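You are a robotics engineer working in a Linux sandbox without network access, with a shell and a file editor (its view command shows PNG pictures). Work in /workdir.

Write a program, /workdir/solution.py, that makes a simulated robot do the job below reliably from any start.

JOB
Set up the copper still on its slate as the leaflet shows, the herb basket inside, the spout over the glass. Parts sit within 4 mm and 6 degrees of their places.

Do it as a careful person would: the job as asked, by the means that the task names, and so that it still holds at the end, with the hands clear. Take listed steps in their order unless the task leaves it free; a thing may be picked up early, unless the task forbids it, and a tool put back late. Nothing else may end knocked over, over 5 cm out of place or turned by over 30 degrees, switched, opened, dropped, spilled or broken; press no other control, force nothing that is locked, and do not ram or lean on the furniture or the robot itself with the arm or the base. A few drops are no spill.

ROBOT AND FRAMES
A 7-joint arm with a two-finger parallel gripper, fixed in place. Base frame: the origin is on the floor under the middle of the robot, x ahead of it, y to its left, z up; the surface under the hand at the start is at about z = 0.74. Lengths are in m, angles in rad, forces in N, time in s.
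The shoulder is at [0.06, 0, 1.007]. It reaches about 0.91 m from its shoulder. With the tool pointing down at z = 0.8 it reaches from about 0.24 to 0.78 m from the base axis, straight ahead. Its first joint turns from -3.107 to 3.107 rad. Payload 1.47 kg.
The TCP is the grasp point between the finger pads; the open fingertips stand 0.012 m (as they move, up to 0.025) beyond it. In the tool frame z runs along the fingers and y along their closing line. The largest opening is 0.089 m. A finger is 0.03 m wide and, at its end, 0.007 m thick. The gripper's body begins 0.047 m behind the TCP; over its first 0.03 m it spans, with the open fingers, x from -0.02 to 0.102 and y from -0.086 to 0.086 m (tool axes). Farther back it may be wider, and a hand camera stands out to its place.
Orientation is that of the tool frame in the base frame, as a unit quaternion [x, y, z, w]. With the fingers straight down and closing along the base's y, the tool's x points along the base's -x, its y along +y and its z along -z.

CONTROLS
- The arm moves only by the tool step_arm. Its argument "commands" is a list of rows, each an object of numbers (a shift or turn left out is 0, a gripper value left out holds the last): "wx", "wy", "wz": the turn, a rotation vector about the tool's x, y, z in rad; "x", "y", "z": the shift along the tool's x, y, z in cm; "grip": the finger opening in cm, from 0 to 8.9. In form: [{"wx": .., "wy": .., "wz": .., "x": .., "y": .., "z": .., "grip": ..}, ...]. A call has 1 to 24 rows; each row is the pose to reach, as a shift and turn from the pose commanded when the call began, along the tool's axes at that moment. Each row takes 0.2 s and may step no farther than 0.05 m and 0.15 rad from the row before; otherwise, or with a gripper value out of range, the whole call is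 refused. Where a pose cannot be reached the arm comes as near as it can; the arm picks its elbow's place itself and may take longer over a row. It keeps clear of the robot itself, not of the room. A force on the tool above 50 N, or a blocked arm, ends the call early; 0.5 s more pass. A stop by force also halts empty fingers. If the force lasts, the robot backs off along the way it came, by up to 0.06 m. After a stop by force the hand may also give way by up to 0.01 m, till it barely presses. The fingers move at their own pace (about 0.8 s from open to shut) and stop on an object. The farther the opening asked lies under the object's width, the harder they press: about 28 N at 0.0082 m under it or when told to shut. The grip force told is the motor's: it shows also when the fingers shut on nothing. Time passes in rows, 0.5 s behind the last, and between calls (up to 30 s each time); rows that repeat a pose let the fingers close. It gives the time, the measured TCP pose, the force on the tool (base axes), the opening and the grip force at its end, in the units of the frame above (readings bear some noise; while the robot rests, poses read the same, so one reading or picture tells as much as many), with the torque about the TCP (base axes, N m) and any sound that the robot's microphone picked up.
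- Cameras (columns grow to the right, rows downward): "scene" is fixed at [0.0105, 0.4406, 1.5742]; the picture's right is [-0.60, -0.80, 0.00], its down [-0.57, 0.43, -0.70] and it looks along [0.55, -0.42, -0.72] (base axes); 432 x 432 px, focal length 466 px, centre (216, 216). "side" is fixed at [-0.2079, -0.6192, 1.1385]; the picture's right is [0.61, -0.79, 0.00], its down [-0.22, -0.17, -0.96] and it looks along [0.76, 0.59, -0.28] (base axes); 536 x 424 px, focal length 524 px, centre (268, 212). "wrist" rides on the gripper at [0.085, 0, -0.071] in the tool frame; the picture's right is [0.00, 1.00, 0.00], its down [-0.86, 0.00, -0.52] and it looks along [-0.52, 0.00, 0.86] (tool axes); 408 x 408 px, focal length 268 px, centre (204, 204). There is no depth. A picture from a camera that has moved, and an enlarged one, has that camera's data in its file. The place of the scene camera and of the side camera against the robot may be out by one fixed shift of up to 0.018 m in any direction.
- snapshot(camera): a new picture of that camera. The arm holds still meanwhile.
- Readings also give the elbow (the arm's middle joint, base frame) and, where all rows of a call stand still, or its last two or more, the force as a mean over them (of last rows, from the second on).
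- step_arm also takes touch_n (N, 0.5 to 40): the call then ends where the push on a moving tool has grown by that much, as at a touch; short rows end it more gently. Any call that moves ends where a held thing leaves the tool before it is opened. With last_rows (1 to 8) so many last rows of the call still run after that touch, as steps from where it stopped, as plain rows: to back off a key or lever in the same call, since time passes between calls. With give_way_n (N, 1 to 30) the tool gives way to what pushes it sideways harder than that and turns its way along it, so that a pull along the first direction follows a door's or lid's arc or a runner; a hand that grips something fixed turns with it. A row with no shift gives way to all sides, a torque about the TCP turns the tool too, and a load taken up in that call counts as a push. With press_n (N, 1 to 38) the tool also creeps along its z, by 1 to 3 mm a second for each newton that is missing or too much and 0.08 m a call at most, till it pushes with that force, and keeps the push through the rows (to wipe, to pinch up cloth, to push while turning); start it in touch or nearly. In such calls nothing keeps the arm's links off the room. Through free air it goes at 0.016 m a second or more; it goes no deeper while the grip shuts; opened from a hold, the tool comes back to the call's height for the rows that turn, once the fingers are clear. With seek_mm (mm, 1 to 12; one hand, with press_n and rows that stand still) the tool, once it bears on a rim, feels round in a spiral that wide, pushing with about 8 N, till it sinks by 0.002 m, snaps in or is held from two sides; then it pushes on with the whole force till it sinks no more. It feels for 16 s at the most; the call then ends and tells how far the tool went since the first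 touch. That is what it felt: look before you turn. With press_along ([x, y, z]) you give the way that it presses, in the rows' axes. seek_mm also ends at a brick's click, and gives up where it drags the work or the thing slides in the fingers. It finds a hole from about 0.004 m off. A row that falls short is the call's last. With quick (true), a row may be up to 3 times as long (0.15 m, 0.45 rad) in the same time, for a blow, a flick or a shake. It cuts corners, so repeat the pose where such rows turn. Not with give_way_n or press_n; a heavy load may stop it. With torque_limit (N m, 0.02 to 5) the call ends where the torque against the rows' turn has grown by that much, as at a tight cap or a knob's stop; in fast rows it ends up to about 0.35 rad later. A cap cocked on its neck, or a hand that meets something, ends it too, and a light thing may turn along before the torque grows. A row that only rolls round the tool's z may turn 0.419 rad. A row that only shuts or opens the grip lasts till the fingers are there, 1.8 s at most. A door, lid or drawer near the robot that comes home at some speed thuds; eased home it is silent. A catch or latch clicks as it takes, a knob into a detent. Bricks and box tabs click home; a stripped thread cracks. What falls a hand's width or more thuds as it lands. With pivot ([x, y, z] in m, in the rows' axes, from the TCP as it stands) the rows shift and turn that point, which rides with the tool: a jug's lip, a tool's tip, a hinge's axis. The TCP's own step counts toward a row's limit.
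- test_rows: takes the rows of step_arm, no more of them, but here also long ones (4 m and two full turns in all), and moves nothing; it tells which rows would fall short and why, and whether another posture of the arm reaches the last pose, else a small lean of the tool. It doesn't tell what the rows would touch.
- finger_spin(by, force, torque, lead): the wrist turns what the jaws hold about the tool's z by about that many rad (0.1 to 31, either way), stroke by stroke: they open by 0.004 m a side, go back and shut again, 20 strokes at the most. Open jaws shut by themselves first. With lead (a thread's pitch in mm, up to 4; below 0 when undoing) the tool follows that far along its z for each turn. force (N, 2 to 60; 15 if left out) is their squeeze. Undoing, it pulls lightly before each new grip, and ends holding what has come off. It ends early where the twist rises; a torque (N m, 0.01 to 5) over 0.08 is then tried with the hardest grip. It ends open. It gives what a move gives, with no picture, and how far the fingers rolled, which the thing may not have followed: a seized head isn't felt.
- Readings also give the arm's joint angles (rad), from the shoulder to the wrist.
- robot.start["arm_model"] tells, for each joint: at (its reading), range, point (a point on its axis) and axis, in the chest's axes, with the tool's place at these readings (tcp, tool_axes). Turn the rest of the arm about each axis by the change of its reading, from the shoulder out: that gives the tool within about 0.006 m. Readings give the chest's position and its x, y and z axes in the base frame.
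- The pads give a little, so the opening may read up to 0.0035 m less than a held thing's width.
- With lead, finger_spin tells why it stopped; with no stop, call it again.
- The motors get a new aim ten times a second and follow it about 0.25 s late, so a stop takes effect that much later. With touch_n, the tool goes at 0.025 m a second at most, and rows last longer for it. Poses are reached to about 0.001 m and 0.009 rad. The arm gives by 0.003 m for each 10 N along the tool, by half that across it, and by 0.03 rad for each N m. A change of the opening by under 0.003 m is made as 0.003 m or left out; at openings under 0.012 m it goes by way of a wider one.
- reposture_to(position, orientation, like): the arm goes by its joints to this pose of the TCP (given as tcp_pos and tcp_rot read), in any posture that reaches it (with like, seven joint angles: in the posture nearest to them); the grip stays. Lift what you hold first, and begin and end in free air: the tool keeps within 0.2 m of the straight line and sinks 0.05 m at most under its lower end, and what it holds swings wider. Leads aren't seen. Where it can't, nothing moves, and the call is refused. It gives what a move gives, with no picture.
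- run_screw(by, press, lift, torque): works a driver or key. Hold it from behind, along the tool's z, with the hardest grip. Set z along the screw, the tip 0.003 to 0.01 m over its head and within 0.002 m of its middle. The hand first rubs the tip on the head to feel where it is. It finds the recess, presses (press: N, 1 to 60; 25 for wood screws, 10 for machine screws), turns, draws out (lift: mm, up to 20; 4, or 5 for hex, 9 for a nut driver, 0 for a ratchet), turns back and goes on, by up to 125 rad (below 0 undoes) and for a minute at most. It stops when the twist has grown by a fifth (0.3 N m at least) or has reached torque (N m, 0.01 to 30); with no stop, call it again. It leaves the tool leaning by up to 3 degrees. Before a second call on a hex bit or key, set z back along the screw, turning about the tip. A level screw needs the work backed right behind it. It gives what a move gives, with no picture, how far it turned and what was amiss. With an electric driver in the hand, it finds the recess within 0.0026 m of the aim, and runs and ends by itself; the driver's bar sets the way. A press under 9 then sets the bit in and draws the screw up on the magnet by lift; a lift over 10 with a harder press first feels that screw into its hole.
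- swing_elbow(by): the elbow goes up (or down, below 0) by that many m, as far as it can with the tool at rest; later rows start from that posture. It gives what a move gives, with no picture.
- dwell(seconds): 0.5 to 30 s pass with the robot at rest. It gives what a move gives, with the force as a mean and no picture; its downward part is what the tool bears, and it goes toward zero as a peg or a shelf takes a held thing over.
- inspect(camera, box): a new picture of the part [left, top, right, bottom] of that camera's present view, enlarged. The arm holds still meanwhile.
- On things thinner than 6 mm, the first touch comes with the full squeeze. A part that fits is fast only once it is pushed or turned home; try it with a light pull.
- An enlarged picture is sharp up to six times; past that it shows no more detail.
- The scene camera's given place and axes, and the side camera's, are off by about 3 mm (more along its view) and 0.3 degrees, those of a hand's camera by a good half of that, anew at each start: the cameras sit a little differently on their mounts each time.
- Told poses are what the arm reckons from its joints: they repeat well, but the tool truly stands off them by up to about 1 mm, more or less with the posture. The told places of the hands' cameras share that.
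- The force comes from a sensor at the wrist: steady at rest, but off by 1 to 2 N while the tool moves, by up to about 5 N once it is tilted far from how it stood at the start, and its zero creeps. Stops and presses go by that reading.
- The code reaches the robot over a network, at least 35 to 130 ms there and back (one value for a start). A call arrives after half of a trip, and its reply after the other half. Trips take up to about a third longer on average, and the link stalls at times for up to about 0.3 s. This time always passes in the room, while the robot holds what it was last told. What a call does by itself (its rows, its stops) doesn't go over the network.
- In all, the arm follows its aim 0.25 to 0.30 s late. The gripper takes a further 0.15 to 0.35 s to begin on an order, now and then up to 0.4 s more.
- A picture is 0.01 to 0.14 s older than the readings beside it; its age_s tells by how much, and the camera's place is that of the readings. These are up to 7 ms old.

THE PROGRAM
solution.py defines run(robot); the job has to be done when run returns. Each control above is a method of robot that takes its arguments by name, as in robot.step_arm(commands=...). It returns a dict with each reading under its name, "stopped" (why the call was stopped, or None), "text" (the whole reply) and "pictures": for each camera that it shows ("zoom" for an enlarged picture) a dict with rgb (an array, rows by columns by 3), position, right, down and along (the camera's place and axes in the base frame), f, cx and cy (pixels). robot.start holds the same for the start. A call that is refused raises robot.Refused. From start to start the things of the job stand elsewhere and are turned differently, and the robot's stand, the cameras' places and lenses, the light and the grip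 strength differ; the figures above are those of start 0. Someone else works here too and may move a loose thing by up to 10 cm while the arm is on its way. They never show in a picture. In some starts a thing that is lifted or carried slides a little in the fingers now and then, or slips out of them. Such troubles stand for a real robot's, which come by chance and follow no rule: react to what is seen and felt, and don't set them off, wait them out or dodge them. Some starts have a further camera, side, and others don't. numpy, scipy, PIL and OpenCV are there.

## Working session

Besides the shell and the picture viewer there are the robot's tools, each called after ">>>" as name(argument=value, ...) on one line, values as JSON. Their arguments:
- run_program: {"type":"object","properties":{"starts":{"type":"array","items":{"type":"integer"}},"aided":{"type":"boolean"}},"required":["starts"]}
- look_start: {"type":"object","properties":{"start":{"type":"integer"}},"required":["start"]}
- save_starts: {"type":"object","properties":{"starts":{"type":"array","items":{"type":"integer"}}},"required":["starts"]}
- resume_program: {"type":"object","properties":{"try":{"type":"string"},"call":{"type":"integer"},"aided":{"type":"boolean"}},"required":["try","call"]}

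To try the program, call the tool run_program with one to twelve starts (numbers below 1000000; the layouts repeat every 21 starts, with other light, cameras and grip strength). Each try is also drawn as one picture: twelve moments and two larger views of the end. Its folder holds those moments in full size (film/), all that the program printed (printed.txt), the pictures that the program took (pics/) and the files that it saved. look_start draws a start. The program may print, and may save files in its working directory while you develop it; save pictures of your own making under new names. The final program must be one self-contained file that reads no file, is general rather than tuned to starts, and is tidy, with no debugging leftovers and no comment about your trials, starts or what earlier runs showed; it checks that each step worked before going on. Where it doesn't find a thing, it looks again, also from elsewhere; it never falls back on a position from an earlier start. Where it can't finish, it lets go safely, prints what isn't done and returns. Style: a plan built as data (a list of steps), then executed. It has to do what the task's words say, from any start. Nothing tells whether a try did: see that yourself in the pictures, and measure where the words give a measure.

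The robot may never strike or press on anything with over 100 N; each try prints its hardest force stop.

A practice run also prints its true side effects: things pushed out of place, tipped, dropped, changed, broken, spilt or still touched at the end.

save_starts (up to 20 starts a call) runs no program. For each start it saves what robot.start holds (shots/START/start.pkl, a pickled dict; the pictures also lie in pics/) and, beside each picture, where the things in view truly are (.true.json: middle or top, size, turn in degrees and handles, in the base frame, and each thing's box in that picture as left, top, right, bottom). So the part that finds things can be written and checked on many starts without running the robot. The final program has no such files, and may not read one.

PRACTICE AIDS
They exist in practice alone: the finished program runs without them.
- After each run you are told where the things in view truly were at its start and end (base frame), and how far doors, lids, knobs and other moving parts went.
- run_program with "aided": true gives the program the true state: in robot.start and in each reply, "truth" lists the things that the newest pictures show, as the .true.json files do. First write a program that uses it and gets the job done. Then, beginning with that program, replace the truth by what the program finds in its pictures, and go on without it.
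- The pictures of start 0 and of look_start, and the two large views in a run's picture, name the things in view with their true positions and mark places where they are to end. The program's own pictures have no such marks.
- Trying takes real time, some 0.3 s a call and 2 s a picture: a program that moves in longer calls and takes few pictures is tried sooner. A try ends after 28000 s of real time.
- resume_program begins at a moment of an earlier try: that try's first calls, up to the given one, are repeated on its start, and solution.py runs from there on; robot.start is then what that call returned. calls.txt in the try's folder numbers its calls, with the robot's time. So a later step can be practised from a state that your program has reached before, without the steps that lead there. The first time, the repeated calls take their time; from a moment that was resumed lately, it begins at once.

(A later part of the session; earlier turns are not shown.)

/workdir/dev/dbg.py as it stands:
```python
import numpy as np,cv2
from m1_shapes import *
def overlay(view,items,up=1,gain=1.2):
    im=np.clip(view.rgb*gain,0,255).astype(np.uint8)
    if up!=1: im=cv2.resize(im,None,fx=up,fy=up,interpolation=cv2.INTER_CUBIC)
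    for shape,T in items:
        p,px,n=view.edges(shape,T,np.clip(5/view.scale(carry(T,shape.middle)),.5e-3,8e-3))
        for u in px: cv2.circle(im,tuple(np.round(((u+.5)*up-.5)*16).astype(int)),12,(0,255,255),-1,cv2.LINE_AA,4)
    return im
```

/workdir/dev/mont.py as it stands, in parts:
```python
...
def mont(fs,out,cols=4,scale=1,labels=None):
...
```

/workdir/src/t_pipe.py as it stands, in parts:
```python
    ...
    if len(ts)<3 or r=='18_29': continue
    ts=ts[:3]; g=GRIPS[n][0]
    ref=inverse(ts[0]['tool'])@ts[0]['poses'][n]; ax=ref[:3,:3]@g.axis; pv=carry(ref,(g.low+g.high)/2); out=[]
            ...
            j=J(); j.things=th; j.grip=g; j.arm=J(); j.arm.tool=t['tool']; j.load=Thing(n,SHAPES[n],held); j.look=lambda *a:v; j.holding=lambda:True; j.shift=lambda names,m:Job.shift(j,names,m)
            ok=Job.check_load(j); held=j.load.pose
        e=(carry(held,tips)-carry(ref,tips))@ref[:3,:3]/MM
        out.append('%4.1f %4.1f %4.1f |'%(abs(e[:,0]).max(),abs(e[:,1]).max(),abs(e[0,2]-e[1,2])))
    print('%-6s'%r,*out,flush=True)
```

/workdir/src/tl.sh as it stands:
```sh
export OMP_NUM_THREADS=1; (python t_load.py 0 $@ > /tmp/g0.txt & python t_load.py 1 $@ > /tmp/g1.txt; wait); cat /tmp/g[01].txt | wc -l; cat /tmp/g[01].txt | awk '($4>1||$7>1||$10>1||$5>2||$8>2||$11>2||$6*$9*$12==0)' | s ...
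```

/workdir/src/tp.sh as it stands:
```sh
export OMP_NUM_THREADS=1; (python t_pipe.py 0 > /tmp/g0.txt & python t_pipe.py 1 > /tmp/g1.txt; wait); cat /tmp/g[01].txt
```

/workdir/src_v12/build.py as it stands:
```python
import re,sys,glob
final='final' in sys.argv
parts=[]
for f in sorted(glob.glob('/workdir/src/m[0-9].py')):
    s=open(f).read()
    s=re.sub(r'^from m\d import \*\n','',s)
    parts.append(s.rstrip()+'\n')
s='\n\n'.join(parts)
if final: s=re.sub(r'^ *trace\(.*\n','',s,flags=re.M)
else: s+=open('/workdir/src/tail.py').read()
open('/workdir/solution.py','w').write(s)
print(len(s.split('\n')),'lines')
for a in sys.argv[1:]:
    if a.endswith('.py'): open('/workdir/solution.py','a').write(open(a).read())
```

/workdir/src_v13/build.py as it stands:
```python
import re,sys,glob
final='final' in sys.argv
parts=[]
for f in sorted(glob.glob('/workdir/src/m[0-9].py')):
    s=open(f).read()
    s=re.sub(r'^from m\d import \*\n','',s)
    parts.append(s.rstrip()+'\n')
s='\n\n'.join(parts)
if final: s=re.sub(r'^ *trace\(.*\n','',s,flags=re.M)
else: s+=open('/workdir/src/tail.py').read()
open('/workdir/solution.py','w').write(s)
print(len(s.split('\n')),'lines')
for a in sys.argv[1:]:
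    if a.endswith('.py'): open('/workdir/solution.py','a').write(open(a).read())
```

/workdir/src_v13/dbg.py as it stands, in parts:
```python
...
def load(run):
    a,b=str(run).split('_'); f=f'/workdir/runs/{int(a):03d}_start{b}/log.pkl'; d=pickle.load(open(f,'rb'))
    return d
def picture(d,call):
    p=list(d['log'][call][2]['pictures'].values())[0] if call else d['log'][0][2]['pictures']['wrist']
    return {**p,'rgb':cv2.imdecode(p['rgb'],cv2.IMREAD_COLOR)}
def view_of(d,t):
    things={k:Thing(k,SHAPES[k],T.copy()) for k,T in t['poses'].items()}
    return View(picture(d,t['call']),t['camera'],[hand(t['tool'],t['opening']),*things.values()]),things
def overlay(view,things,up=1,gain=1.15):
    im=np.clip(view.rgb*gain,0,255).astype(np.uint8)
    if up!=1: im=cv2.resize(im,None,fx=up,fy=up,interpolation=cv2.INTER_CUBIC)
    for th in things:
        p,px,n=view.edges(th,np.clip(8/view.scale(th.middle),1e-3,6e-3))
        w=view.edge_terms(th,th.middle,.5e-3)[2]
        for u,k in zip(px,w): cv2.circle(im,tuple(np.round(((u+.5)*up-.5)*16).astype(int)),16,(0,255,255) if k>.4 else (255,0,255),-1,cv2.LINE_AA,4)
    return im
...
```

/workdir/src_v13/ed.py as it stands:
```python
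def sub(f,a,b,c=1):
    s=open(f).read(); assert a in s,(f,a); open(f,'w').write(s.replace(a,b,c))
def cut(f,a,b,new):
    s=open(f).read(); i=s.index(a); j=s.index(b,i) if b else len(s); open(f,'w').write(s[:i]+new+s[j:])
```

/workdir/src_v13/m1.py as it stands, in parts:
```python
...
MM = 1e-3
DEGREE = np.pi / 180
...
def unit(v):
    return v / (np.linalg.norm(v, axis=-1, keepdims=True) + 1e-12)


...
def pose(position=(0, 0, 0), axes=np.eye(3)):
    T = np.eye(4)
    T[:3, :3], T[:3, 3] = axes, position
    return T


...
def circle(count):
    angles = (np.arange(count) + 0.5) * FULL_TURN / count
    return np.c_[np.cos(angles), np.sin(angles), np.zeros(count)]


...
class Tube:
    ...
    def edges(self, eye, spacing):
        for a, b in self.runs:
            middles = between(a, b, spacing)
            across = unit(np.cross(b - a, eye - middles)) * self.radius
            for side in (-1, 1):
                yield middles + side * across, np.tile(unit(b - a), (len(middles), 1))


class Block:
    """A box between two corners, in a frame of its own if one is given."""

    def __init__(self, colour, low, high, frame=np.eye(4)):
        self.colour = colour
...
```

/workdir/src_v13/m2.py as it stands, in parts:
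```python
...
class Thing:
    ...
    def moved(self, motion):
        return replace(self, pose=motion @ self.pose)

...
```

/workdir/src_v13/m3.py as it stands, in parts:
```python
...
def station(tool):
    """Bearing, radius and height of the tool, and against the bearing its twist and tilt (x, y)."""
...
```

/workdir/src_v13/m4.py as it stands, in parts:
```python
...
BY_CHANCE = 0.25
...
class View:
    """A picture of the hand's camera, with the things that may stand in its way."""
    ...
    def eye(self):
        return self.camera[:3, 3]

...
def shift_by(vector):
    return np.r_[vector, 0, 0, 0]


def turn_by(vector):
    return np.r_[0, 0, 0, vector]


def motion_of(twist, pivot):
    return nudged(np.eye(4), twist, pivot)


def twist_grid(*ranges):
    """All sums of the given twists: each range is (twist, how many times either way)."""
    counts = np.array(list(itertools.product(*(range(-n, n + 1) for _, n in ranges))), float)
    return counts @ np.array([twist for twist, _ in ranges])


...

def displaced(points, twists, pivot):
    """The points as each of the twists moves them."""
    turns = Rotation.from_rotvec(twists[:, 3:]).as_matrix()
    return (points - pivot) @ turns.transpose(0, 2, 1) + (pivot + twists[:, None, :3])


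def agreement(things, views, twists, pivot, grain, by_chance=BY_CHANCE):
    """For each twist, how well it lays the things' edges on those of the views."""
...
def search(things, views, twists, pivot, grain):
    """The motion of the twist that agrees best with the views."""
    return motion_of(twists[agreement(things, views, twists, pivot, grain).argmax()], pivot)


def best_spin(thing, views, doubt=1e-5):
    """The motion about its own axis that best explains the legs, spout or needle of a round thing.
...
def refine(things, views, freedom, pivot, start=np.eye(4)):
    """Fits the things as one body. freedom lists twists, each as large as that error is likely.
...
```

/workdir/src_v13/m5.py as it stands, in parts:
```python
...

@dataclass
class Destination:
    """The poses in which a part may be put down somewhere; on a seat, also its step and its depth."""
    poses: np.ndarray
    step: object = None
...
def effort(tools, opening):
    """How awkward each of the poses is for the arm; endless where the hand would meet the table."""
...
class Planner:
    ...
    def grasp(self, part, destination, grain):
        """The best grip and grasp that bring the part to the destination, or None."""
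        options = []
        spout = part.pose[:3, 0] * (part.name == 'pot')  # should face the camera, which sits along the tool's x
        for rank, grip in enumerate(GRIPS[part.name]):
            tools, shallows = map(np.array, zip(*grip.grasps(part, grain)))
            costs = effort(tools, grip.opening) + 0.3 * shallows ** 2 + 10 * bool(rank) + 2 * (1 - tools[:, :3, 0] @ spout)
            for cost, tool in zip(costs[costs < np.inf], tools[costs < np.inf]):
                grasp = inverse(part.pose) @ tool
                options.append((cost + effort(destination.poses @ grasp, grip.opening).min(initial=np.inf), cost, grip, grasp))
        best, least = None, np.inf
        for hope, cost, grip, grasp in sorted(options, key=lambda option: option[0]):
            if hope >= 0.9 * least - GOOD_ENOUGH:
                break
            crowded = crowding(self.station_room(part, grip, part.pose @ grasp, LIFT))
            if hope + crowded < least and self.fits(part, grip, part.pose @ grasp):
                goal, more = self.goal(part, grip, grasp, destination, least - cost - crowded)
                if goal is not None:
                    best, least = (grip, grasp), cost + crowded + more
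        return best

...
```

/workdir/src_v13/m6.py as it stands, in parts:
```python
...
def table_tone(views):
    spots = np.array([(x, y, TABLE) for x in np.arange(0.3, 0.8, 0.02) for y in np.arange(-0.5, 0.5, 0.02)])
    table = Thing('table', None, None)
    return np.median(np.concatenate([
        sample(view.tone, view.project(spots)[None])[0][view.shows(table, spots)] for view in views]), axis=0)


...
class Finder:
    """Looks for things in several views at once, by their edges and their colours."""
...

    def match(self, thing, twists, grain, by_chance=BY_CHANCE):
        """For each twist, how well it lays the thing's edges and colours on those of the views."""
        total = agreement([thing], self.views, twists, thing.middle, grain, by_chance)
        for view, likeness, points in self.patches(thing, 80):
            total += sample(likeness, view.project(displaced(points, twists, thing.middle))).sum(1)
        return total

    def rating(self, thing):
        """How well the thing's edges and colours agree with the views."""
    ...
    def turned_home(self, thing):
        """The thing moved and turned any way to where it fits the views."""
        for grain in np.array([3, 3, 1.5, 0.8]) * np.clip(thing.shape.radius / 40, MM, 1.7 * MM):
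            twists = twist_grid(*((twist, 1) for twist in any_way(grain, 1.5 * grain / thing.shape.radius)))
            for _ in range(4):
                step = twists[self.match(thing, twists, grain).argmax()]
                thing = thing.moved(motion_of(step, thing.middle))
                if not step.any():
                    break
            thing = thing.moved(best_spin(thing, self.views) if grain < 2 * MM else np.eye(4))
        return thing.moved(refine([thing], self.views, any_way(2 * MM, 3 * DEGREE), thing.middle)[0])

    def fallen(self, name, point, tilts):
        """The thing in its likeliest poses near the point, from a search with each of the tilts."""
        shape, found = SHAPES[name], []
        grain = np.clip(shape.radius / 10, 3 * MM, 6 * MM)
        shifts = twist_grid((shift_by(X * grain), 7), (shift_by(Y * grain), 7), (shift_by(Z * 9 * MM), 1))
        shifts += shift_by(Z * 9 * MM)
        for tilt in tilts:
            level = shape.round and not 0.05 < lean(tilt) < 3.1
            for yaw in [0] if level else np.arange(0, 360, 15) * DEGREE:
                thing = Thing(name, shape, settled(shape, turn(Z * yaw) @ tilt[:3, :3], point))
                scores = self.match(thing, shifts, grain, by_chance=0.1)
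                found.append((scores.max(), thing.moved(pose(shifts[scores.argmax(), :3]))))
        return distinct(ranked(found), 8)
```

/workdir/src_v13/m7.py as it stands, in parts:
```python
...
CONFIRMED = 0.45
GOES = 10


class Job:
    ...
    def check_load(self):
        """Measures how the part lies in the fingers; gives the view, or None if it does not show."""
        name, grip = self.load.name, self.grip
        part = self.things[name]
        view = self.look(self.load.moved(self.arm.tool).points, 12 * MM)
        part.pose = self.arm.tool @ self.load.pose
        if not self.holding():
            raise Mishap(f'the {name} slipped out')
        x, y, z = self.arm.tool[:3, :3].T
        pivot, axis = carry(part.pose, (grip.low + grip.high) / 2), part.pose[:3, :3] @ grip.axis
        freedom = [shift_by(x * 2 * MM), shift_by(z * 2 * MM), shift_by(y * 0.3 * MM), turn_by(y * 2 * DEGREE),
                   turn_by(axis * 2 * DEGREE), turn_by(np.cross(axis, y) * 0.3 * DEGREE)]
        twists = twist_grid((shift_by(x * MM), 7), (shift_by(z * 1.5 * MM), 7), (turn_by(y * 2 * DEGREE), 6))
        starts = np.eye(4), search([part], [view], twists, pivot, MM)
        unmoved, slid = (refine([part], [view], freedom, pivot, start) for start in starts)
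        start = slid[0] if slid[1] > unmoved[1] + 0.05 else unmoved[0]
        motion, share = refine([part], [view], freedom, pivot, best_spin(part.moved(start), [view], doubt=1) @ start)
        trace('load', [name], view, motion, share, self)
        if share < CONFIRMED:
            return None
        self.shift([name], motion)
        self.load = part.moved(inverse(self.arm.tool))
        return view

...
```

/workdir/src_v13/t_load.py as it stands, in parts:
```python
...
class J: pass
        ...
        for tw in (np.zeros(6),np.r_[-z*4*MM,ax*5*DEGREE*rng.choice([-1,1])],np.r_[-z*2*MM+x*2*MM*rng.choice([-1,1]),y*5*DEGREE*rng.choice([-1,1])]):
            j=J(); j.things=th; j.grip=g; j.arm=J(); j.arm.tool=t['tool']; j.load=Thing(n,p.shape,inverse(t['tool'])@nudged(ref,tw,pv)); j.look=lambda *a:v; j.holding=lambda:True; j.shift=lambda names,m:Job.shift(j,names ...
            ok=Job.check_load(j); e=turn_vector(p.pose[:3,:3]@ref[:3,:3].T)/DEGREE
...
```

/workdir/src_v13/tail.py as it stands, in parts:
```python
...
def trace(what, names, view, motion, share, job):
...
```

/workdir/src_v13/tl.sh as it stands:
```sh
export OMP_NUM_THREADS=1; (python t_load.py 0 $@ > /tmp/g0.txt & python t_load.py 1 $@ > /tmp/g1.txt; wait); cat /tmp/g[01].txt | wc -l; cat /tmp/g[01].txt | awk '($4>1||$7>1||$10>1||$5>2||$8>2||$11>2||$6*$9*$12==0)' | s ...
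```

View /workdir/pics/m.png

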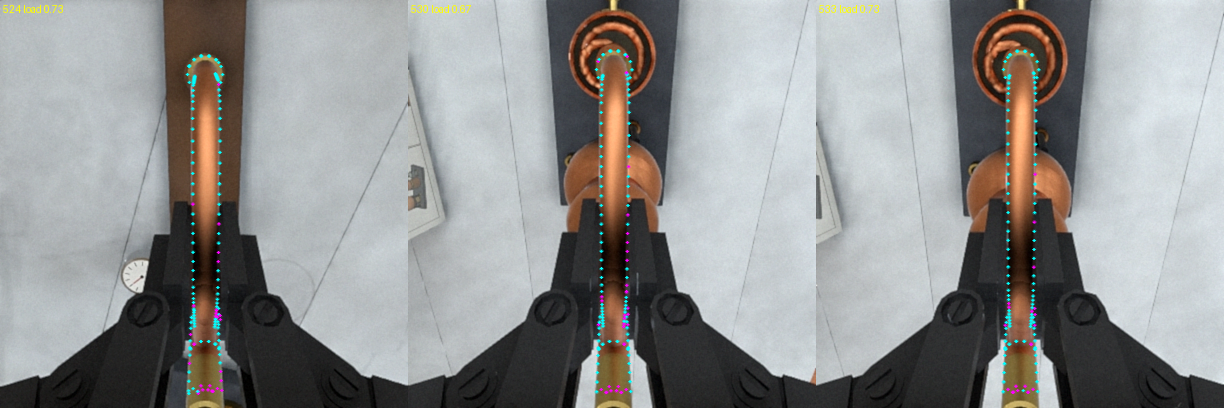

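```bash
cd /workdir/src && sed -n 30,66p m6.py && python - <<'EOF'
from ed import *
cut('m7.py',"        freedom = [shift_by(x * 2 * MM)","        trace('load'","""        freedom = np.array([shift_by(x * 2 * MM), shift_by(z * 2 * MM), shift_by(y * 0.3 * MM), turn_by(y * 2 * DEGREE),
                            turn_by(axis * 2 * DEGREE), turn_by(np.cross(axis, y) * 0.3 * DEGREE)])
        in_plane = twist_grid((shift_by(x * MM), 7), (shift_by(z * 1.5 * MM), 7), (turn_by(y * 2 * DEGREE), 6))
        rolls = twist_grid((turn_by(axis * DEGREE), 0 if part.shape.round else 8), (shift_by(y * 0.5 * MM), 1))
        finder = Finder([view], self.tone)
        rolled = search([part], [view], rolls, pivot, MM)
        slid = motion_of(in_plane[finder.match(part.moved(rolled), in_plane, MM, pivot=pivot).argmax()], pivot) @ rolled
        unmoved, slid = refine([part], [view], freedom / TIGHT, pivot)[0], refine([part], [view], freedom / TIGHT2, pivot, slid)[0]
        a, b = (finder.match(part.moved(m), np.zeros((1, 6)), 0.5 * MM)[0] for m in (unmoved, slid))
        self.scores = a, b, finder.rating(part.moved(unmoved)), finder.rating(part.moved(slid))
        start = slid if self.scores[3] > self.scores[2] * MARGIN else unmoved
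        motion, share = refine([part], [view], freedom / TIGHT, pivot, best_spin(part.moved(start), [view], doubt=1) @ start)
""")
sub('m7.py',"GOES = 10\n","GOES = 10\nimport os; TIGHT, TIGHT2, MARGIN, NCOL = eval(os.environ.get('P', '4,2,1.08,80'))\n")
sub('m6.py',"def match(self, thing, twists, grain, by_chance=BY_CHANCE):","def match(self, thing, twists, grain, by_chance=BY_CHANCE, pivot=None):")
sub('m6.py',"        total = agreement([thing], self.views, twists, thing.middle, grain, by_chance)","        pivot = thing.middle if pivot is None else pivot\n        total = agreement([thing], self.views, twists, pivot, grain, by_chance)")
sub('m6.py',"displaced(points, twists, thing.middle)","displaced(points, twists, pivot)")
sub('t_pipe.py',"j=J(); j.things=th;","j=J(); j.tone=tone; j.things=th;")
sub('t_pipe.py',"    ts=ts[:3];","    tone=tone_of(d); ts=ts[:3];")
sub('t_pipe.py',"held=j.load.pose\n","held=j.load.pose\n            if t is ts[0]: ratio=j.scores[3]/j.scores[2]\n")
sub('t_pipe.py',"'%4.1f %4.1f %4.1f |'%(","'%.2f %4.1f %4.1f %4.1f |'%(ratio,")
sub('t_load.py',"j=J(); j.things=th;","j=J(); j.tone=tone; j.things=th;")
sub('t_load.py',"last={}\n","last={}; tone=tone_of(d)\n")
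sub('dbg.py',"def view_of(","""def tone_of(d):
    vs=[]
    for c,(n,kw,rep) in enumerate(d['log']):
        if n=='snapshot' and len(vs)<10:
            p=picture(d,c); vs.append(View(p,pose(p['position'],np.c_[p['right'],p['down'],p['along']]),[]))
    return table_tone(vs)
def view_of(""")
EOF
python build.py && time bash tp.sh
```

```text
    score, reach = score.copy(), int(spacing / cell) + 1
    for _ in range(count):
        i, j = np.unravel_index(score.argmax(), score.shape)
        yield score[i, j], np.r_[AREA_LOW + np.array([i, j]) * cell, 0]
        score[max(i - reach, 0):i + reach, max(j - reach, 0):j + reach] = -np.inf


def distinct(things, count):
    """The first so many of the things that do not lie alike."""
    kept = []
    for thing in things:
        if len(kept) < count and all(
                np.dot(apart(thing.pose, other.pose), [1, thing.shape.radius]) > 0.5 * thing.shape.radius
                for other in kept):
            kept.append(thing)
    return kept


class Finder:
    """Looks for things in several views at once, by their edges and their colours."""

    def __init__(self, views, tone):
        self.views = views
        self.likeness = functools.cache(lambda view, colour: view.likeness(colour, tone))

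    @staticmethod
    def uncovered(view, bare=None):
        """1 where the picture shows no known thing, or only one of the bare colour; else 0."""
        mask = np.ones(view.rgb.shape[:2], np.float32)
        for thing in view.screens:
            for solid in thing.shape.solids:
                points = carry(thing.pose, np.concatenate([p for p, _ in solid.skin(thing.shape.radius / 8)]))
                points = points[(points - view.eye) @ view.camera[:3, 2] > 0.02]
                if len(points) and solid.colour != bare:
                    cv2.fillConvexPoly(mask, cv2.convexHull(view.project(points).astype(np.int32)), 0)
        return cv2.erode(mask, np.ones((3, 3)))

1820 lines
16_10  1.03  0.0  0.4  0.1 | 1.25  1.7  0.3 12.0 | 1.30  0.9  0.2  5.1 | 1.08  1.1  2.2  0.4 | 1.00  1.4  0.2 10.5 |
16_12  1.00  0.1  1.0  0.1 | 1.33  1.5  0.8  4.6 | 1.51  2.5  2.3  0.7 | 1.46  0.3  1.1  1.7 | 1.02  1.6  0.8  4.9 |
16_14  0.98  0.9  0.4  0.9 | 1.42  2.4  0.1  7.0 | 1.48  0.4  0.8  0.3 | 1.65  2.2  0.1  4.7 | 0.98  2.3  0.1  6.5 |
16_16  1.01  0.1  0.7  0.3 | 1.24  0.1  0.3  0.3 | 2.09  0.1  0.8  0.3 | 1.43  0.0  0.3  0.0 | 2.43  0.1  0.2  0.3 |
16_19  1.01  0.2  0.8  0.2 | 1.15  2.7  0.5  8.7 | 1.21  1.6  0.5  4.5 | 1.28  2.6  0.5  8.5 | 1.24  2.7  0.5  8.8 |
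16_26  1.01  0.1  0.9  0.4 | 1.68  0.2  0.9  0.4 | 2.01  0.2  0.9  0.5 | 1.34  0.2  0.9  0.5 | 2.62  0.2  0.9  0.4 |
18_23  1.01  0.2  0.2  0.0 | 1.65  0.1  0.3  0.6 | 2.35  0.2  0.3  0.0 | 1.77  0.1  0.3  0.6 | 2.00  0.1  0.3  0.6 |
18_31  0.88  0.6  0.8  1.2 | 1.06  0.3  0.6  0.1 | 1.01  2.2  0.4  2.1 | 1.20  4.1  0.6  5.8 | 0.88  3.9  0.7  8.3 |
16_11  1.01  0.2  1.3  0.0 | 1.21  0.4  1.2  0.3 | 1.47  1.5  0.9  3.6 | 1.34  1.5  0.9  3.8 | 1.09  0.5  1.3  0.3 |
16_13  1.01  0.4  0.5  0.1 | 1.37  0.3  1.4  0.1 | 1.39  5.7  0.2  2.9 | 1.70  0.8  0.7  1.2 | 1.15  0.3  1.4  0.1 |
16_15  1.21  0.1  0.6  0.3 | 1.98  0.1  0.6  0.3 | 3.23  0.1  0.6  0.3 | 1.40  0.1  0.6  0.3 | 2.18  0.1  0.8  0.1 |
16_17  0.99  0.1  0.3  0.1 | 1.31  0.1  0.3  0.1 | 2.55  0.1  0.8  0.4 | 1.46  0.1  0.3  0.1 | 2.63  0.1  0.3  0.1 |
16_25  0.99  0.3  0.3  0.3 | 1.41  0.9  0.2  2.4 | 1.54  0.3  0.2  0.5 | 1.80  0.9  0.2  2.4 | 1.42  0.9  0.2  2.4 |
18_18  1.01  0.2  0.4  0.1 | 1.72  0.2  0.4  0.1 | 1.65  0.2  0.4  0.1 | 1.43  0.2  0.4  0.1 | 1.94  0.2  0.4  0.1 |
18_22  1.00  0.6  0.4  0.8 | 1.49  1.7  1.4  7.0 | 1.63  0.1  0.6  0.2 | 1.55  0.2  1.3  0.9 | 1.45  1.0  0.4  2.4 |
18_24  1.00  0.3  1.5  0.6 | 1.33  0.3  1.5  0.6 | 2.46  0.3  1.5  0.6 | 1.78  0.3  1.1  0.6 | 2.18  0.3  1.5  0.6 |
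18_28  1.00  0.1  0.5  0.0 | 1.40  0.4  0.6  2.1 | 1.49  2.5  2.4  2.2 | 1.68  0.4  0.6  2.1 | 1.72  0.1  0.5  0.0 |
18_30  1.01  0.4  0.4  0.0 | 1.52  0.7  0.3  1.7 | 1.62  0.4  0.3  0.2 | 1.63  0.7  0.3  1.7 | 1.40  0.7  0.3  1.7 |
real	1m34.674s
user	2m46.164s
sys	0m0.586s
```

```bash
cd /workdir/src && cat > /tmp/v.py <<'EOF'
import sys; sys.path.insert(0,'/workdir/src')
from dbg import *
ims=[];lab=[]
for r in '16_16 16_26 18_23 16_12 16_14 16_19'.split():
    d=load(r); t=[t for t in d['trace'] if t['what']=='load' and t['names'][0]=='pipe'][0]
    v,th=view_of(d,t); ims.append(cv2.resize(overlay(v,[th['pipe']],up=2),None,fx=.625,fy=.625,interpolation=cv2.INTER_AREA)); lab.append(r+' %.0f'%(station(t['tool'])[3]/DEGREE))
mont(ims,'/workdir/pics/m.png',3,1,lab)
EOF
python /tmp/v.py; grep -h "gripped *pipe" ../runs/01[68]*/trace.txt | cut -c25-100
```

```text
   10.00 station [-38.93   0.73   0.84 -33.84  -0.03 -14.88]
   10.10 station [-20.08   0.68   0.85 -70.08   0.41  -0.24]
   10.10 station [ -9.98   0.65   0.85 -78.23   0.16  -0.16]
   9.70 station [-25.18   0.57   0.84 -46.59   0.17   0.55]
   9.90 station [-29.9    0.69   0.85 -59.45   0.08  -0.24]
   10.00 station [-17.85   0.71   0.85  99.1  -14.6    0.27]
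   10.10 station [-14.15   0.62   0.85  85.18   0.07   0.09]
   9.90 station [-18.33   0.63   0.85  90.76   0.21  -0.3 ]
   9.90 station [-25.93   0.69   0.85 -70.24   0.32   0.02]
   10.00 station [-20.76   0.55   0.85 -61.69  -0.24   0.1 ]
   9.90 station [-10.08   0.62   0.85 100.97  -0.25  -0.4 ]
   10.10 station [-13.61   0.73   0.85  94.93 -15.16  -0.01]
   9.90 station [-27.57   0.66   0.85 -69.73   0.15   0.17]
   9.90 station [-11.51   0.62   0.85 102.73   0.41   0.08]
   9.90 station [-4.75  0.61  0.85 89.64 -0.24 -0.09]
   9.90 station [-16.99   0.66   0.85 -54.62  -0.19  -0.13]
   10.10 station [-16.51   0.65   0.85 -73.49  -0.08  -0.24]
   10.10 station [-17.18   0.64   0.85 -79.31   0.     0.  ]
   9.90 station [-39.03   0.73   0.84 -33.99   0.16 -14.89]
```

View /workdir/pics/m.png

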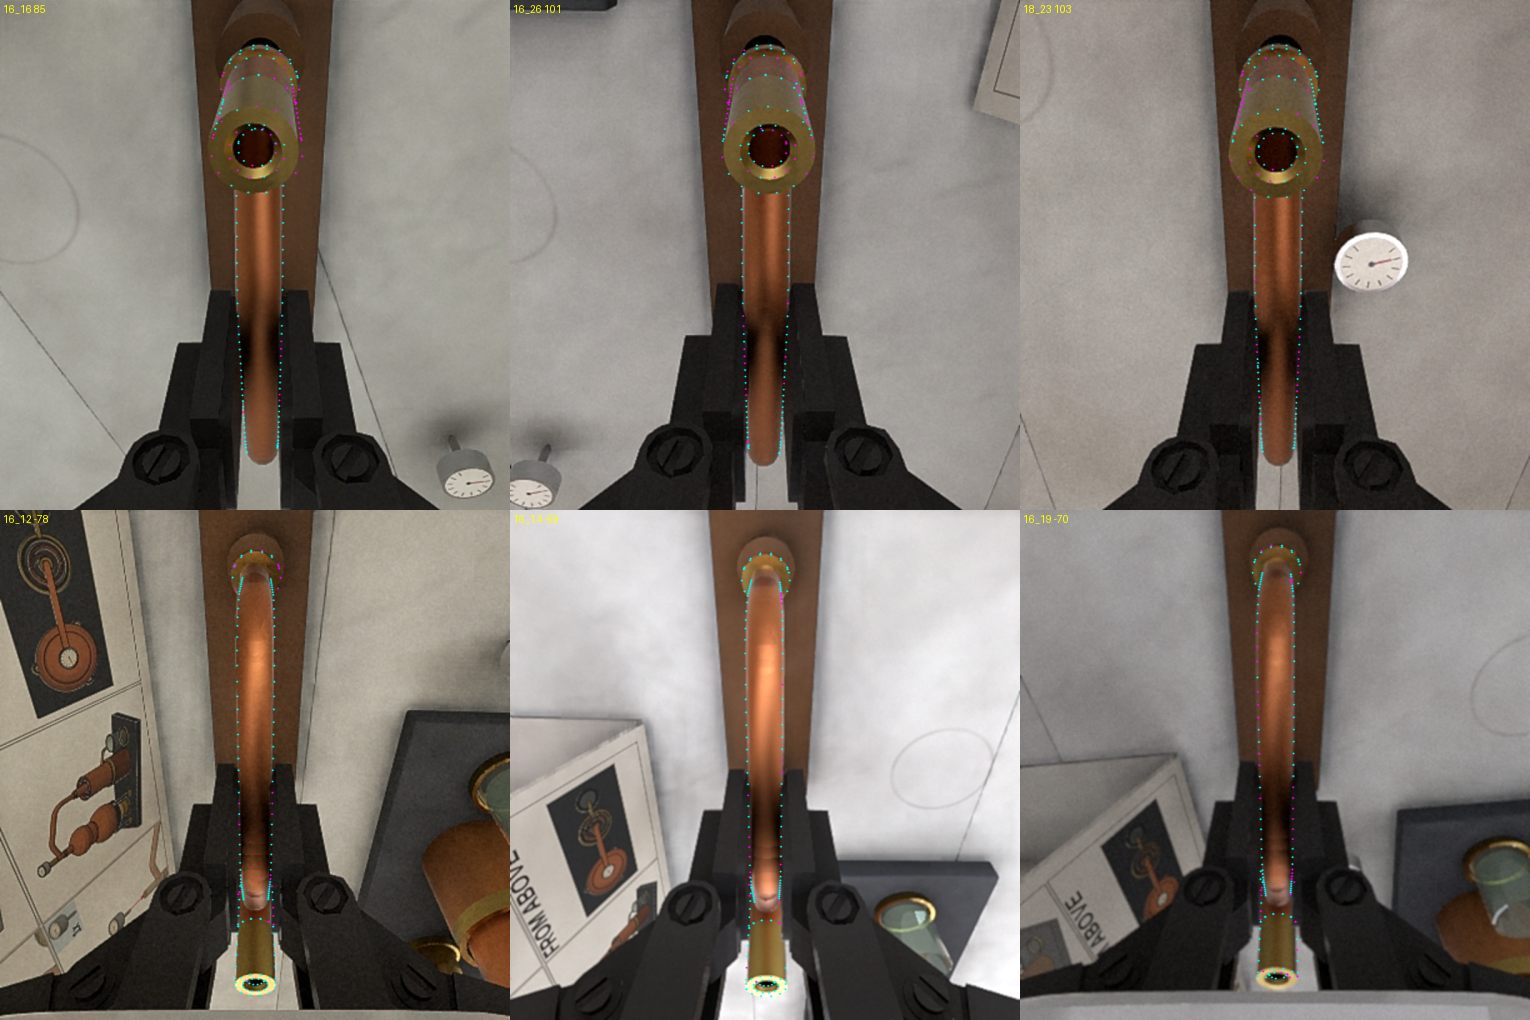

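```bash
cd /workdir/src && python - <<'EOF'
from ed import *
sub('m1.py',"""                yield middles + side * across, np.tile(unit(b - a), (len(middles), 1))
""","""                yield middles + side * across, np.tile(unit(b - a), (len(middles), 1))
        for bend, _ in self.runs[1:]:
            sight = unit(eye - bend)
            across = unit(np.cross(sight, Y))
            ring = circle(12)[:, :2] @ np.array([across, np.cross(sight, across)])
            yield bend + ring * self.radius, np.cross(sight, ring)
""")
sub('m5.py',"""        spout = part.pose[:3, 0] * (part.name == 'pot')  # should face the camera, which sits along the tool's x
""","""        front = part.pose[:3, :3] @ FRONTS.get(part.name, np.zeros(3))
""")
sub('m5.py',"""            costs = effort(tools, grip.opening) + 0.3 * shallows ** 2 + 10 * bool(rank) + 2 * (1 - tools[:, :3, 0] @ spout)
""","""            turned_away = 1 - tools[:, :3, 0] @ front
            costs = effort(tools, grip.opening) + 0.3 * shallows ** 2 + 10 * bool(rank) + 2 * turned_away
""")
sub('m5.py',"""

@dataclass
class Destination""","""
# The pot's spout and the pipe's socket tell best how these lie in the fingers, so they should face the camera.
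FRONTS = {'pot': X, 'pipe': -X}


@dataclass
class Destination""")
EOF
python build.py && time bash tp.sh
```

```text
1829 lines
16_10  1.04  0.2  0.4  0.8 | 1.18  0.5  0.5  2.8 | 1.31  1.4  1.1  5.1 | 1.14  0.9  0.7  4.0 | 1.03  3.0  0.2  9.4 |
16_12  1.05  0.7  1.1  1.7 | 1.32  1.5  0.8  6.0 | 1.36  1.1  0.9  2.5 | 1.39  0.9  1.1  2.9 | 1.03  1.6  0.8  5.1 |
16_14  1.02  1.0  0.5  1.9 | 1.41  2.8  0.2  8.9 | 1.33  2.8  0.1  8.7 | 1.61  2.8  0.2  8.8 | 1.01  2.9  0.2  8.2 |
16_16  1.00  0.1  0.6  0.2 | 1.25  0.1  0.4  0.3 | 1.91  0.1  0.7  0.2 | 1.29  0.1  0.4  0.3 | 2.06  0.1  0.4  0.3 |
16_19  1.08  0.5  0.8  1.1 | 1.16  2.8  0.6  9.0 | 1.12  3.4  3.6  2.2 | 1.25  2.8  0.6  9.0 | 1.23  2.9  0.6  9.4 |
16_26  1.01  0.0  0.9  0.0 | 1.61  0.0  0.9  0.0 | 1.92  0.0  0.9  0.0 | 1.34  0.0  0.9  0.0 | 2.26  0.0  0.9  0.0 |
18_23  1.00  0.3  0.2  0.4 | 1.70  0.3  0.2  0.4 | 2.11  0.3  0.2  0.4 | 1.70  0.3  0.2  0.4 | 1.87  0.3  0.2  0.4 |
18_31  1.01  0.8  1.1  2.0 | 1.06  1.9  2.4  6.6 | 1.22  0.6  0.3  2.3 | 1.18  0.6  1.5  1.3 | 0.97  2.5  0.6  5.4 |
16_11  1.04  0.6  1.3  0.5 | 1.23  2.7  0.8  8.5 | 1.41  2.7  0.8  8.0 | 1.34  2.8  0.8  8.3 | 1.11  2.8  0.8  8.4 |
16_13  1.06  0.6  0.4  1.3 | 1.36  2.3  0.9  7.4 | 1.22  0.9  0.2  1.8 | 1.55  2.3  0.8  7.5 | 1.07  2.2  0.7  7.3 |
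16_15  1.14  0.1  0.6  0.4 | 1.98  0.1  0.7  0.4 | 2.32  0.1  0.6  0.4 | 1.26  0.1  0.7  0.4 | 2.02  0.1  0.8  0.4 |
16_17  0.98  0.1  0.3  0.3 | 1.33  0.1  0.3  0.3 | 2.15  0.1  0.3  0.3 | 1.38  0.1  0.3  0.3 | 2.21  0.1  0.3  0.3 |
16_25  1.04  0.5  0.3  0.5 | 1.35  2.1  0.1  6.4 | 1.36  2.1  0.2  6.5 | 1.56  2.0  0.1  6.1 | 1.33  0.8  0.3  3.2 |
18_18  1.01  0.1  0.4  0.0 | 1.77  0.1  0.4  0.0 | 1.52  0.2  0.4  0.0 | 1.40  0.1  0.4  0.0 | 2.15  0.2  0.4  0.0 |
18_22  1.04  1.3  0.3  1.4 | 1.38  2.0  0.5  7.3 | 1.35  4.1  1.4 15.4 | 1.47  0.4  1.2  2.6 | 1.36  0.5  0.9  2.8 |
18_24  1.00  0.1  1.2  0.2 | 1.34  0.1  1.2  0.3 | 2.13  0.1  1.2  0.3 | 1.53  0.1  1.2  0.3 | 1.78  0.1  1.2  0.3 |
18_28  1.03  0.2  0.7  0.3 | 1.37  0.5  0.5  2.6 | 1.26  0.4  1.0  2.1 | 1.46  0.5  0.5  2.6 | 1.52  0.6  0.5  2.7 |
18_30  1.04  0.5  0.3  0.2 | 1.41  1.2  0.3  3.7 | 1.43  1.1  0.3  3.3 | 1.46  1.2  0.3  3.7 | 1.34  1.1  0.3  3.5 |
real	1m38.133s
user	2m53.084s
sys	0m0.628s
```

```bash
cd /workdir/src && cp ../src_v13/m1.py m1.py && python build.py && time bash tl.sh burner glass trivet boiler basket dome pot thermometer
```

```text
1824 lines
162
18_23 98 glass 0.0 0.0 1 0.1 0.0 1 4.7 1.8 1
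16_10 501 pot 0.0 0.0 1 0.0 5.3 1 0.0 0.0 1
18_31 259 pot 0.0 0.0 1 0.0 5.0 1 0.0 0.1 1
18_28 357 pot 0.0 4.5 1 0.4 4.9 1 0.0 4.5 1
16_10 568 thermometer 0.0 0.0 1 0.2 4.6 1 0.3 0.3 1
16_12 360 thermometer 0.0 0.0 1 0.6 4.9 1 0.2 0.2 1
16_14 325 thermometer 0.0 0.0 1 0.1 4.9 1 0.0 0.1 1
16_16 351 thermometer 0.0 0.0 1 0.3 4.9 1 0.4 0.3 1
16_19 347 thermometer 0.0 0.0 1 0.7 4.8 1 0.3 0.1 1
16_26 365 thermometer 0.0 0.0 1 0.4 4.4 1 0.2 0.2 1
18_23 323 thermometer 0.0 0.0 1 0.7 4.6 1 0.3 0.2 1
18_29 402 thermometer 0.0 0.1 1 0.8 4.4 1 0.3 0.2 1
18_31 343 thermometer 0.0 0.0 1 1.0 4.4 1 0.2 0.2 1
16_11 349 thermometer 0.0 0.0 1 0.3 4.9 1 0.2 0.2 1
16_13 322 thermometer 0.0 0.0 1 0.7 5.5 1 0.2 0.3 1
16_15 322 thermometer 0.0 0.0 1 0.4 4.3 1 0.3 0.3 1
16_17 592 thermometer 0.0 0.0 1 0.3 4.6 1 0.3 0.3 1
16_25 360 thermometer 0.0 0.1 1 0.3 5.3 1 0.2 0.4 1
18_18 326 thermometer 0.0 0.0 1 0.2 5.2 1 0.2 0.1 1
18_22 326 thermometer 0.0 0.0 1 0.1 4.9 1 0.1 0.1 1
18_24 325 thermometer 0.0 0.0 1 0.1 5.2 1 0.1 0.1 1
18_28 424 thermometer 0.0 0.0 1 0.1 5.1 1 0.1 0.3 1
18_30 365 thermometer 0.0 0.0 1 0.1 5.1 1 0.1 0.1 1
18_30 169 trivet 0.0 0.0 1 1.8 1.1 1 0.0 0.0 1
real	1m42.145s
user	3m21.180s
sys	0m0.651s
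```

```bash
cd /workdir/src && python - <<'EOF'
from ed import *
cut('m7.py',"        freedom = np.array([shift_by(x * 2 * MM)","        trace('load'","""        freedom = [shift_by(x * 0.7 * MM), shift_by(z * 0.7 * MM), shift_by(y * 0.2 * MM), turn_by(y * 0.7 * DEGREE),
                   turn_by(axis * 2 * DEGREE), turn_by(np.cross(axis, y) * 0.2 * DEGREE)]
        rolls = twist_grid((turn_by(axis * DEGREE), 0 if part.shape.round else 8))
        slides = twist_grid((shift_by(x * MM), 7), (shift_by(z * 1.5 * MM), 7), (turn_by(y * 2 * DEGREE), 6))
        finder, slid = Finder([view], self.tone), search([part], [view], rolls, pivot, MM)
        slid = motion_of(slides[finder.match(part.moved(slid), slides, pivot, MM).argmax()], pivot) @ slid
        fits = [refine([part], [view], freedom, pivot, start)[0] for start in (np.eye(4), slid)]
        unmoved, moved = (finder.rating(part.moved(fit)) for fit in fits)
        self.scores = 0, 0, unmoved, moved
        start = fits[int(moved > MARGIN * unmoved)]
        motion, share = refine([part], [view], freedom, pivot, best_spin(part.moved(start), [view], doubt=1) @ start)
""")
sub('m7.py',"TIGHT, TIGHT2, MARGIN, NCOL = eval(os.environ.get('P', '4,2,1.08,80'))","MARGIN = eval(os.environ.get('P', '1.06'))")
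sub('m6.py',"def match(self, thing, twists, grain, by_chance=BY_CHANCE, pivot=None):","def match(self, thing, twists, pivot, grain, by_chance=BY_CHANCE):")
sub('m6.py',"        pivot = thing.middle if pivot is None else pivot\n","")
sub('m6.py',"self.match(thing, twists, grain).argmax()","self.match(thing, twists, thing.middle, grain).argmax()")
sub('m6.py',"self.match(thing, shifts, grain, by_chance=0.1)","self.match(thing, shifts, thing.middle, grain, by_chance=0.1)")
EOF
python build.py && time bash tl.sh burner glass trivet boiler basket dome pot thermometer; bash tp.sh
```

```text
1822 lines
162
16_10 501 pot 0.0 0.0 1 0.0 5.5 1 0.0 0.0 1
18_31 259 pot 0.0 0.0 1 0.0 6.4 1 0.0 0.0 1
18_28 357 pot 0.0 4.6 1 0.0 4.7 1 0.0 4.6 1
16_10 568 thermometer 0.0 0.1 1 0.1 4.2 1 0.4 0.6 1
16_12 360 thermometer 0.0 0.1 1 0.8 3.6 1 0.3 0.6 1
16_14 325 thermometer 0.0 0.1 1 0.2 2.8 1 0.1 0.3 1
16_16 351 thermometer 0.0 0.3 1 0.7 3.2 1 0.5 0.4 1
16_19 347 thermometer 0.0 0.4 1 0.9 3.9 1 0.3 0.8 1
16_26 365 thermometer 0.0 0.1 1 0.3 2.6 1 0.3 0.2 1
18_23 323 thermometer 0.0 0.1 1 0.8 3.1 1 0.3 0.2 1
18_29 402 thermometer 0.0 1.0 1 0.9 2.4 1 0.4 1.0 1
18_31 343 thermometer 0.0 0.1 1 0.5 3.1 1 0.3 0.3 1
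16_11 349 thermometer 0.1 0.1 1 0.4 3.2 1 0.3 0.4 1
16_13 322 thermometer 0.0 0.1 1 0.1 3.5 1 0.3 0.2 1
16_15 322 thermometer 0.1 0.1 1 0.5 2.8 1 0.4 0.6 1
16_17 592 thermometer 0.0 0.3 1 1.0 3.5 1 0.4 0.8 1
16_25 360 thermometer 0.1 0.6 1 0.8 3.6 1 0.3 0.5 1
18_18 326 thermometer 0.0 0.1 1 0.3 2.9 1 0.2 0.1 1
18_22 326 thermometer 0.0 0.1 1 0.1 2.6 1 0.1 0.2 1
18_24 325 thermometer 0.1 0.3 1 0.3 3.1 1 0.1 0.2 1
18_28 424 thermometer 0.0 0.1 1 0.2 2.2 1 0.0 0.1 1
18_30 365 thermometer 0.0 0.1 1 0.2 2.2 1 0.2 0.3 1
16_10  1.00  0.1  0.3  0.6 | 1.29  1.6  0.3 11.4 | 1.32  0.9  0.2  4.9 | 1.04  0.5  2.5  0.7 | 1.00  0.9  0.4  6.2 |
16_12  1.01  0.1  0.8  0.3 | 1.26  1.5  0.8  4.5 | 1.50  0.2  0.8  0.2 | 1.46  0.2  0.8  1.4 | 1.02  1.3  0.7  3.5 |
16_14  1.00  1.5  0.1  1.6 | 1.49  2.1  0.2  4.3 | 1.47  2.4  0.1  7.1 | 1.66  2.1  0.2  4.3 | 0.99  2.2  0.1  6.0 |
16_16  1.00  0.2  1.0  0.4 | 1.24  0.2  1.0  0.4 | 2.09  0.2  1.0  0.4 | 1.38  0.2  1.0  0.4 | 2.50  0.2  1.0  0.4 |
16_19  1.00  0.2  1.1  0.6 | 1.14  1.1  0.5  2.5 | 1.24  1.5  1.0  0.3 | 1.26  2.6  0.4  8.5 | 1.29  2.7  0.4  8.7 |
16_26  1.00  0.2  0.9  0.7 | 1.65  0.2  0.9  0.7 | 1.97  0.2  0.9  0.7 | 1.11  0.3  0.9  0.7 | 2.68  0.3  0.9  0.7 |
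18_23  1.00  0.2  0.4  0.1 | 1.65  0.2  0.4  0.1 | 2.36  0.2  0.4  0.1 | 1.40  0.2  0.4  0.1 | 2.00  0.2  0.4  0.1 |
18_31  0.88  1.1  1.3  2.2 | 1.04  1.0  0.3  4.3 | 0.97  2.2  0.2  2.3 | 1.19  2.3  0.3  4.0 | 0.87  2.7  0.4  6.5 |
16_11  1.00  0.2  1.3  0.3 | 1.17  0.4  1.3  0.5 | 1.47  1.4  0.8  3.5 | 1.33  1.5  0.8  3.8 | 1.08  0.6  1.3  0.6 |
16_13  1.00  0.8  0.7  1.2 | 1.39  0.8  0.8  1.3 | 1.37  5.7  0.3  2.6 | 1.63  0.8  0.8  1.3 | 1.11  0.8  0.8  1.3 |
16_15  0.93  0.1  0.6  0.3 | 1.32  0.1  0.6  0.3 | 2.47  0.1  0.6  0.3 | 1.30  0.1  0.6  0.3 | 2.30  0.7  3.7  3.0 |
16_17  1.00  0.0  0.5  0.1 | 1.33  0.0  0.6  0.1 | 2.49  0.0  0.6  0.1 | 1.32  0.0  0.5  0.1 | 2.63  0.0  0.5  0.1 |
16_25  1.00  0.3  0.3  0.5 | 1.40  0.8  0.1  2.2 | 1.52  0.3  0.3  0.5 | 1.71  0.8  0.1  2.1 | 1.43  0.7  0.1  2.1 |
18_18  1.00  0.2  0.4  0.1 | 1.64  0.2  0.4  0.1 | 1.62  0.2  0.4  0.1 | 1.41  0.2  0.4  0.1 | 2.01  0.2  0.4  0.1 |
18_22  0.99  0.1  0.4  0.6 | 1.46  1.9  1.4  7.5 | 1.67  1.0  1.4  3.8 | 1.57  0.4  0.2  1.1 | 1.39  0.3  0.2  1.0 |
18_24  1.00  0.3  1.5  0.6 | 1.36  0.3  1.6  0.7 | 2.35  0.3  1.5  0.7 | 1.67  0.3  1.5  0.6 | 2.14  0.3  1.5  0.7 |
18_28  1.00  0.1  0.5  0.0 | 1.37  0.3  0.5  1.5 | 1.47  2.5  2.5  2.0 | 1.58  0.3  0.5  1.5 | 1.70  0.1  0.5  0.0 |
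18_30  1.00  0.4  0.4  0.0 | 1.43  0.5  0.3  1.0 | 1.58  0.4  0.4  0.0 | 1.50  0.4  0.4  0.1 | 1.42  0.4  0.4  0.1 |
real	1m32.237s
user	3m1.423s
sys	0m0.501s
```

```bash
cd /workdir/src && python - <<'EOF'
from ed import *
cut('m7.py',"        finder, slid = Finder([view], self.tone)","        motion, share = refine([part], [view], freedom, pivot, best_spin","""        finder, slid = Finder([view], self.tone), np.eye(4)
        for twists in (rolls, slides, rolls):
            slid = motion_of(twists[finder.match(part.moved(slid), twists, pivot, MM).argmax()], pivot) @ slid
        unmoved, slid = (refine([part], [view], freedom, pivot, start)[0] for start in (np.eye(4), slid))
        start = slid if finder.rating(part.moved(slid)) > 1.06 * finder.rating(part.moved(unmoved)) else unmoved
""")
sub('m7.py',"import os; MARGIN = eval(os.environ.get('P', '1.06'))\n","")
sub('t_pipe.py',"            if t is ts[0]: ratio=j.scores[3]/j.scores[2]\n","")
sub('t_pipe.py',"'%.2f %4.1f %4.1f %4.1f |'%(ratio,","'%4.1f %4.1f %4.1f |'%(")
EOF
python build.py && bash tl.sh burner glass trivet boiler basket dome pot; bash tp.sh | grep -E "16_1[567]|16_26|18_(18|23|24)"
```

```text
1820 lines
143
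16_10 501 pot 0.0 0.0 1 0.0 5.5 1 0.0 0.0 1
18_28 357 pot 0.0 4.6 1 0.0 3.2 1 0.0 4.6 1
16_16   0.2  1.0  0.4 |  0.2  1.0  0.4 |  0.2  1.0  0.4 |  0.2  1.0  0.4 |  0.2  1.0  0.4 |
16_26   0.2  0.9  0.7 |  0.2  0.9  0.7 |  0.2  0.9  0.7 |  0.3  0.9  0.7 |  0.2  0.9  0.7 |
18_23   0.2  0.4  0.1 |  0.2  0.4  0.1 |  0.2  0.4  0.1 |  0.2  0.4  0.1 |  0.2  0.4  0.1 |
16_15   0.1  0.6  0.3 |  0.1  0.6  0.3 |  0.1  0.6  0.3 |  0.1  0.6  0.3 |  1.0  3.7  4.0 |
16_17   0.0  0.5  0.1 |  0.0  0.6  0.1 |  0.0  0.5  0.1 |  0.0  0.5  0.1 |  0.0  0.5  0.1 |
18_18   0.2  0.4  0.1 |  0.2  0.4  0.1 |  0.2  0.4  0.1 |  0.2  0.4  0.1 |  0.2  0.4  0.1 |
18_24   0.3  1.5  0.6 |  0.3  1.6  0.7 |  0.3  1.5  0.7 |  0.3  1.5  0.6 |  0.3  1.5  0.7 |
```

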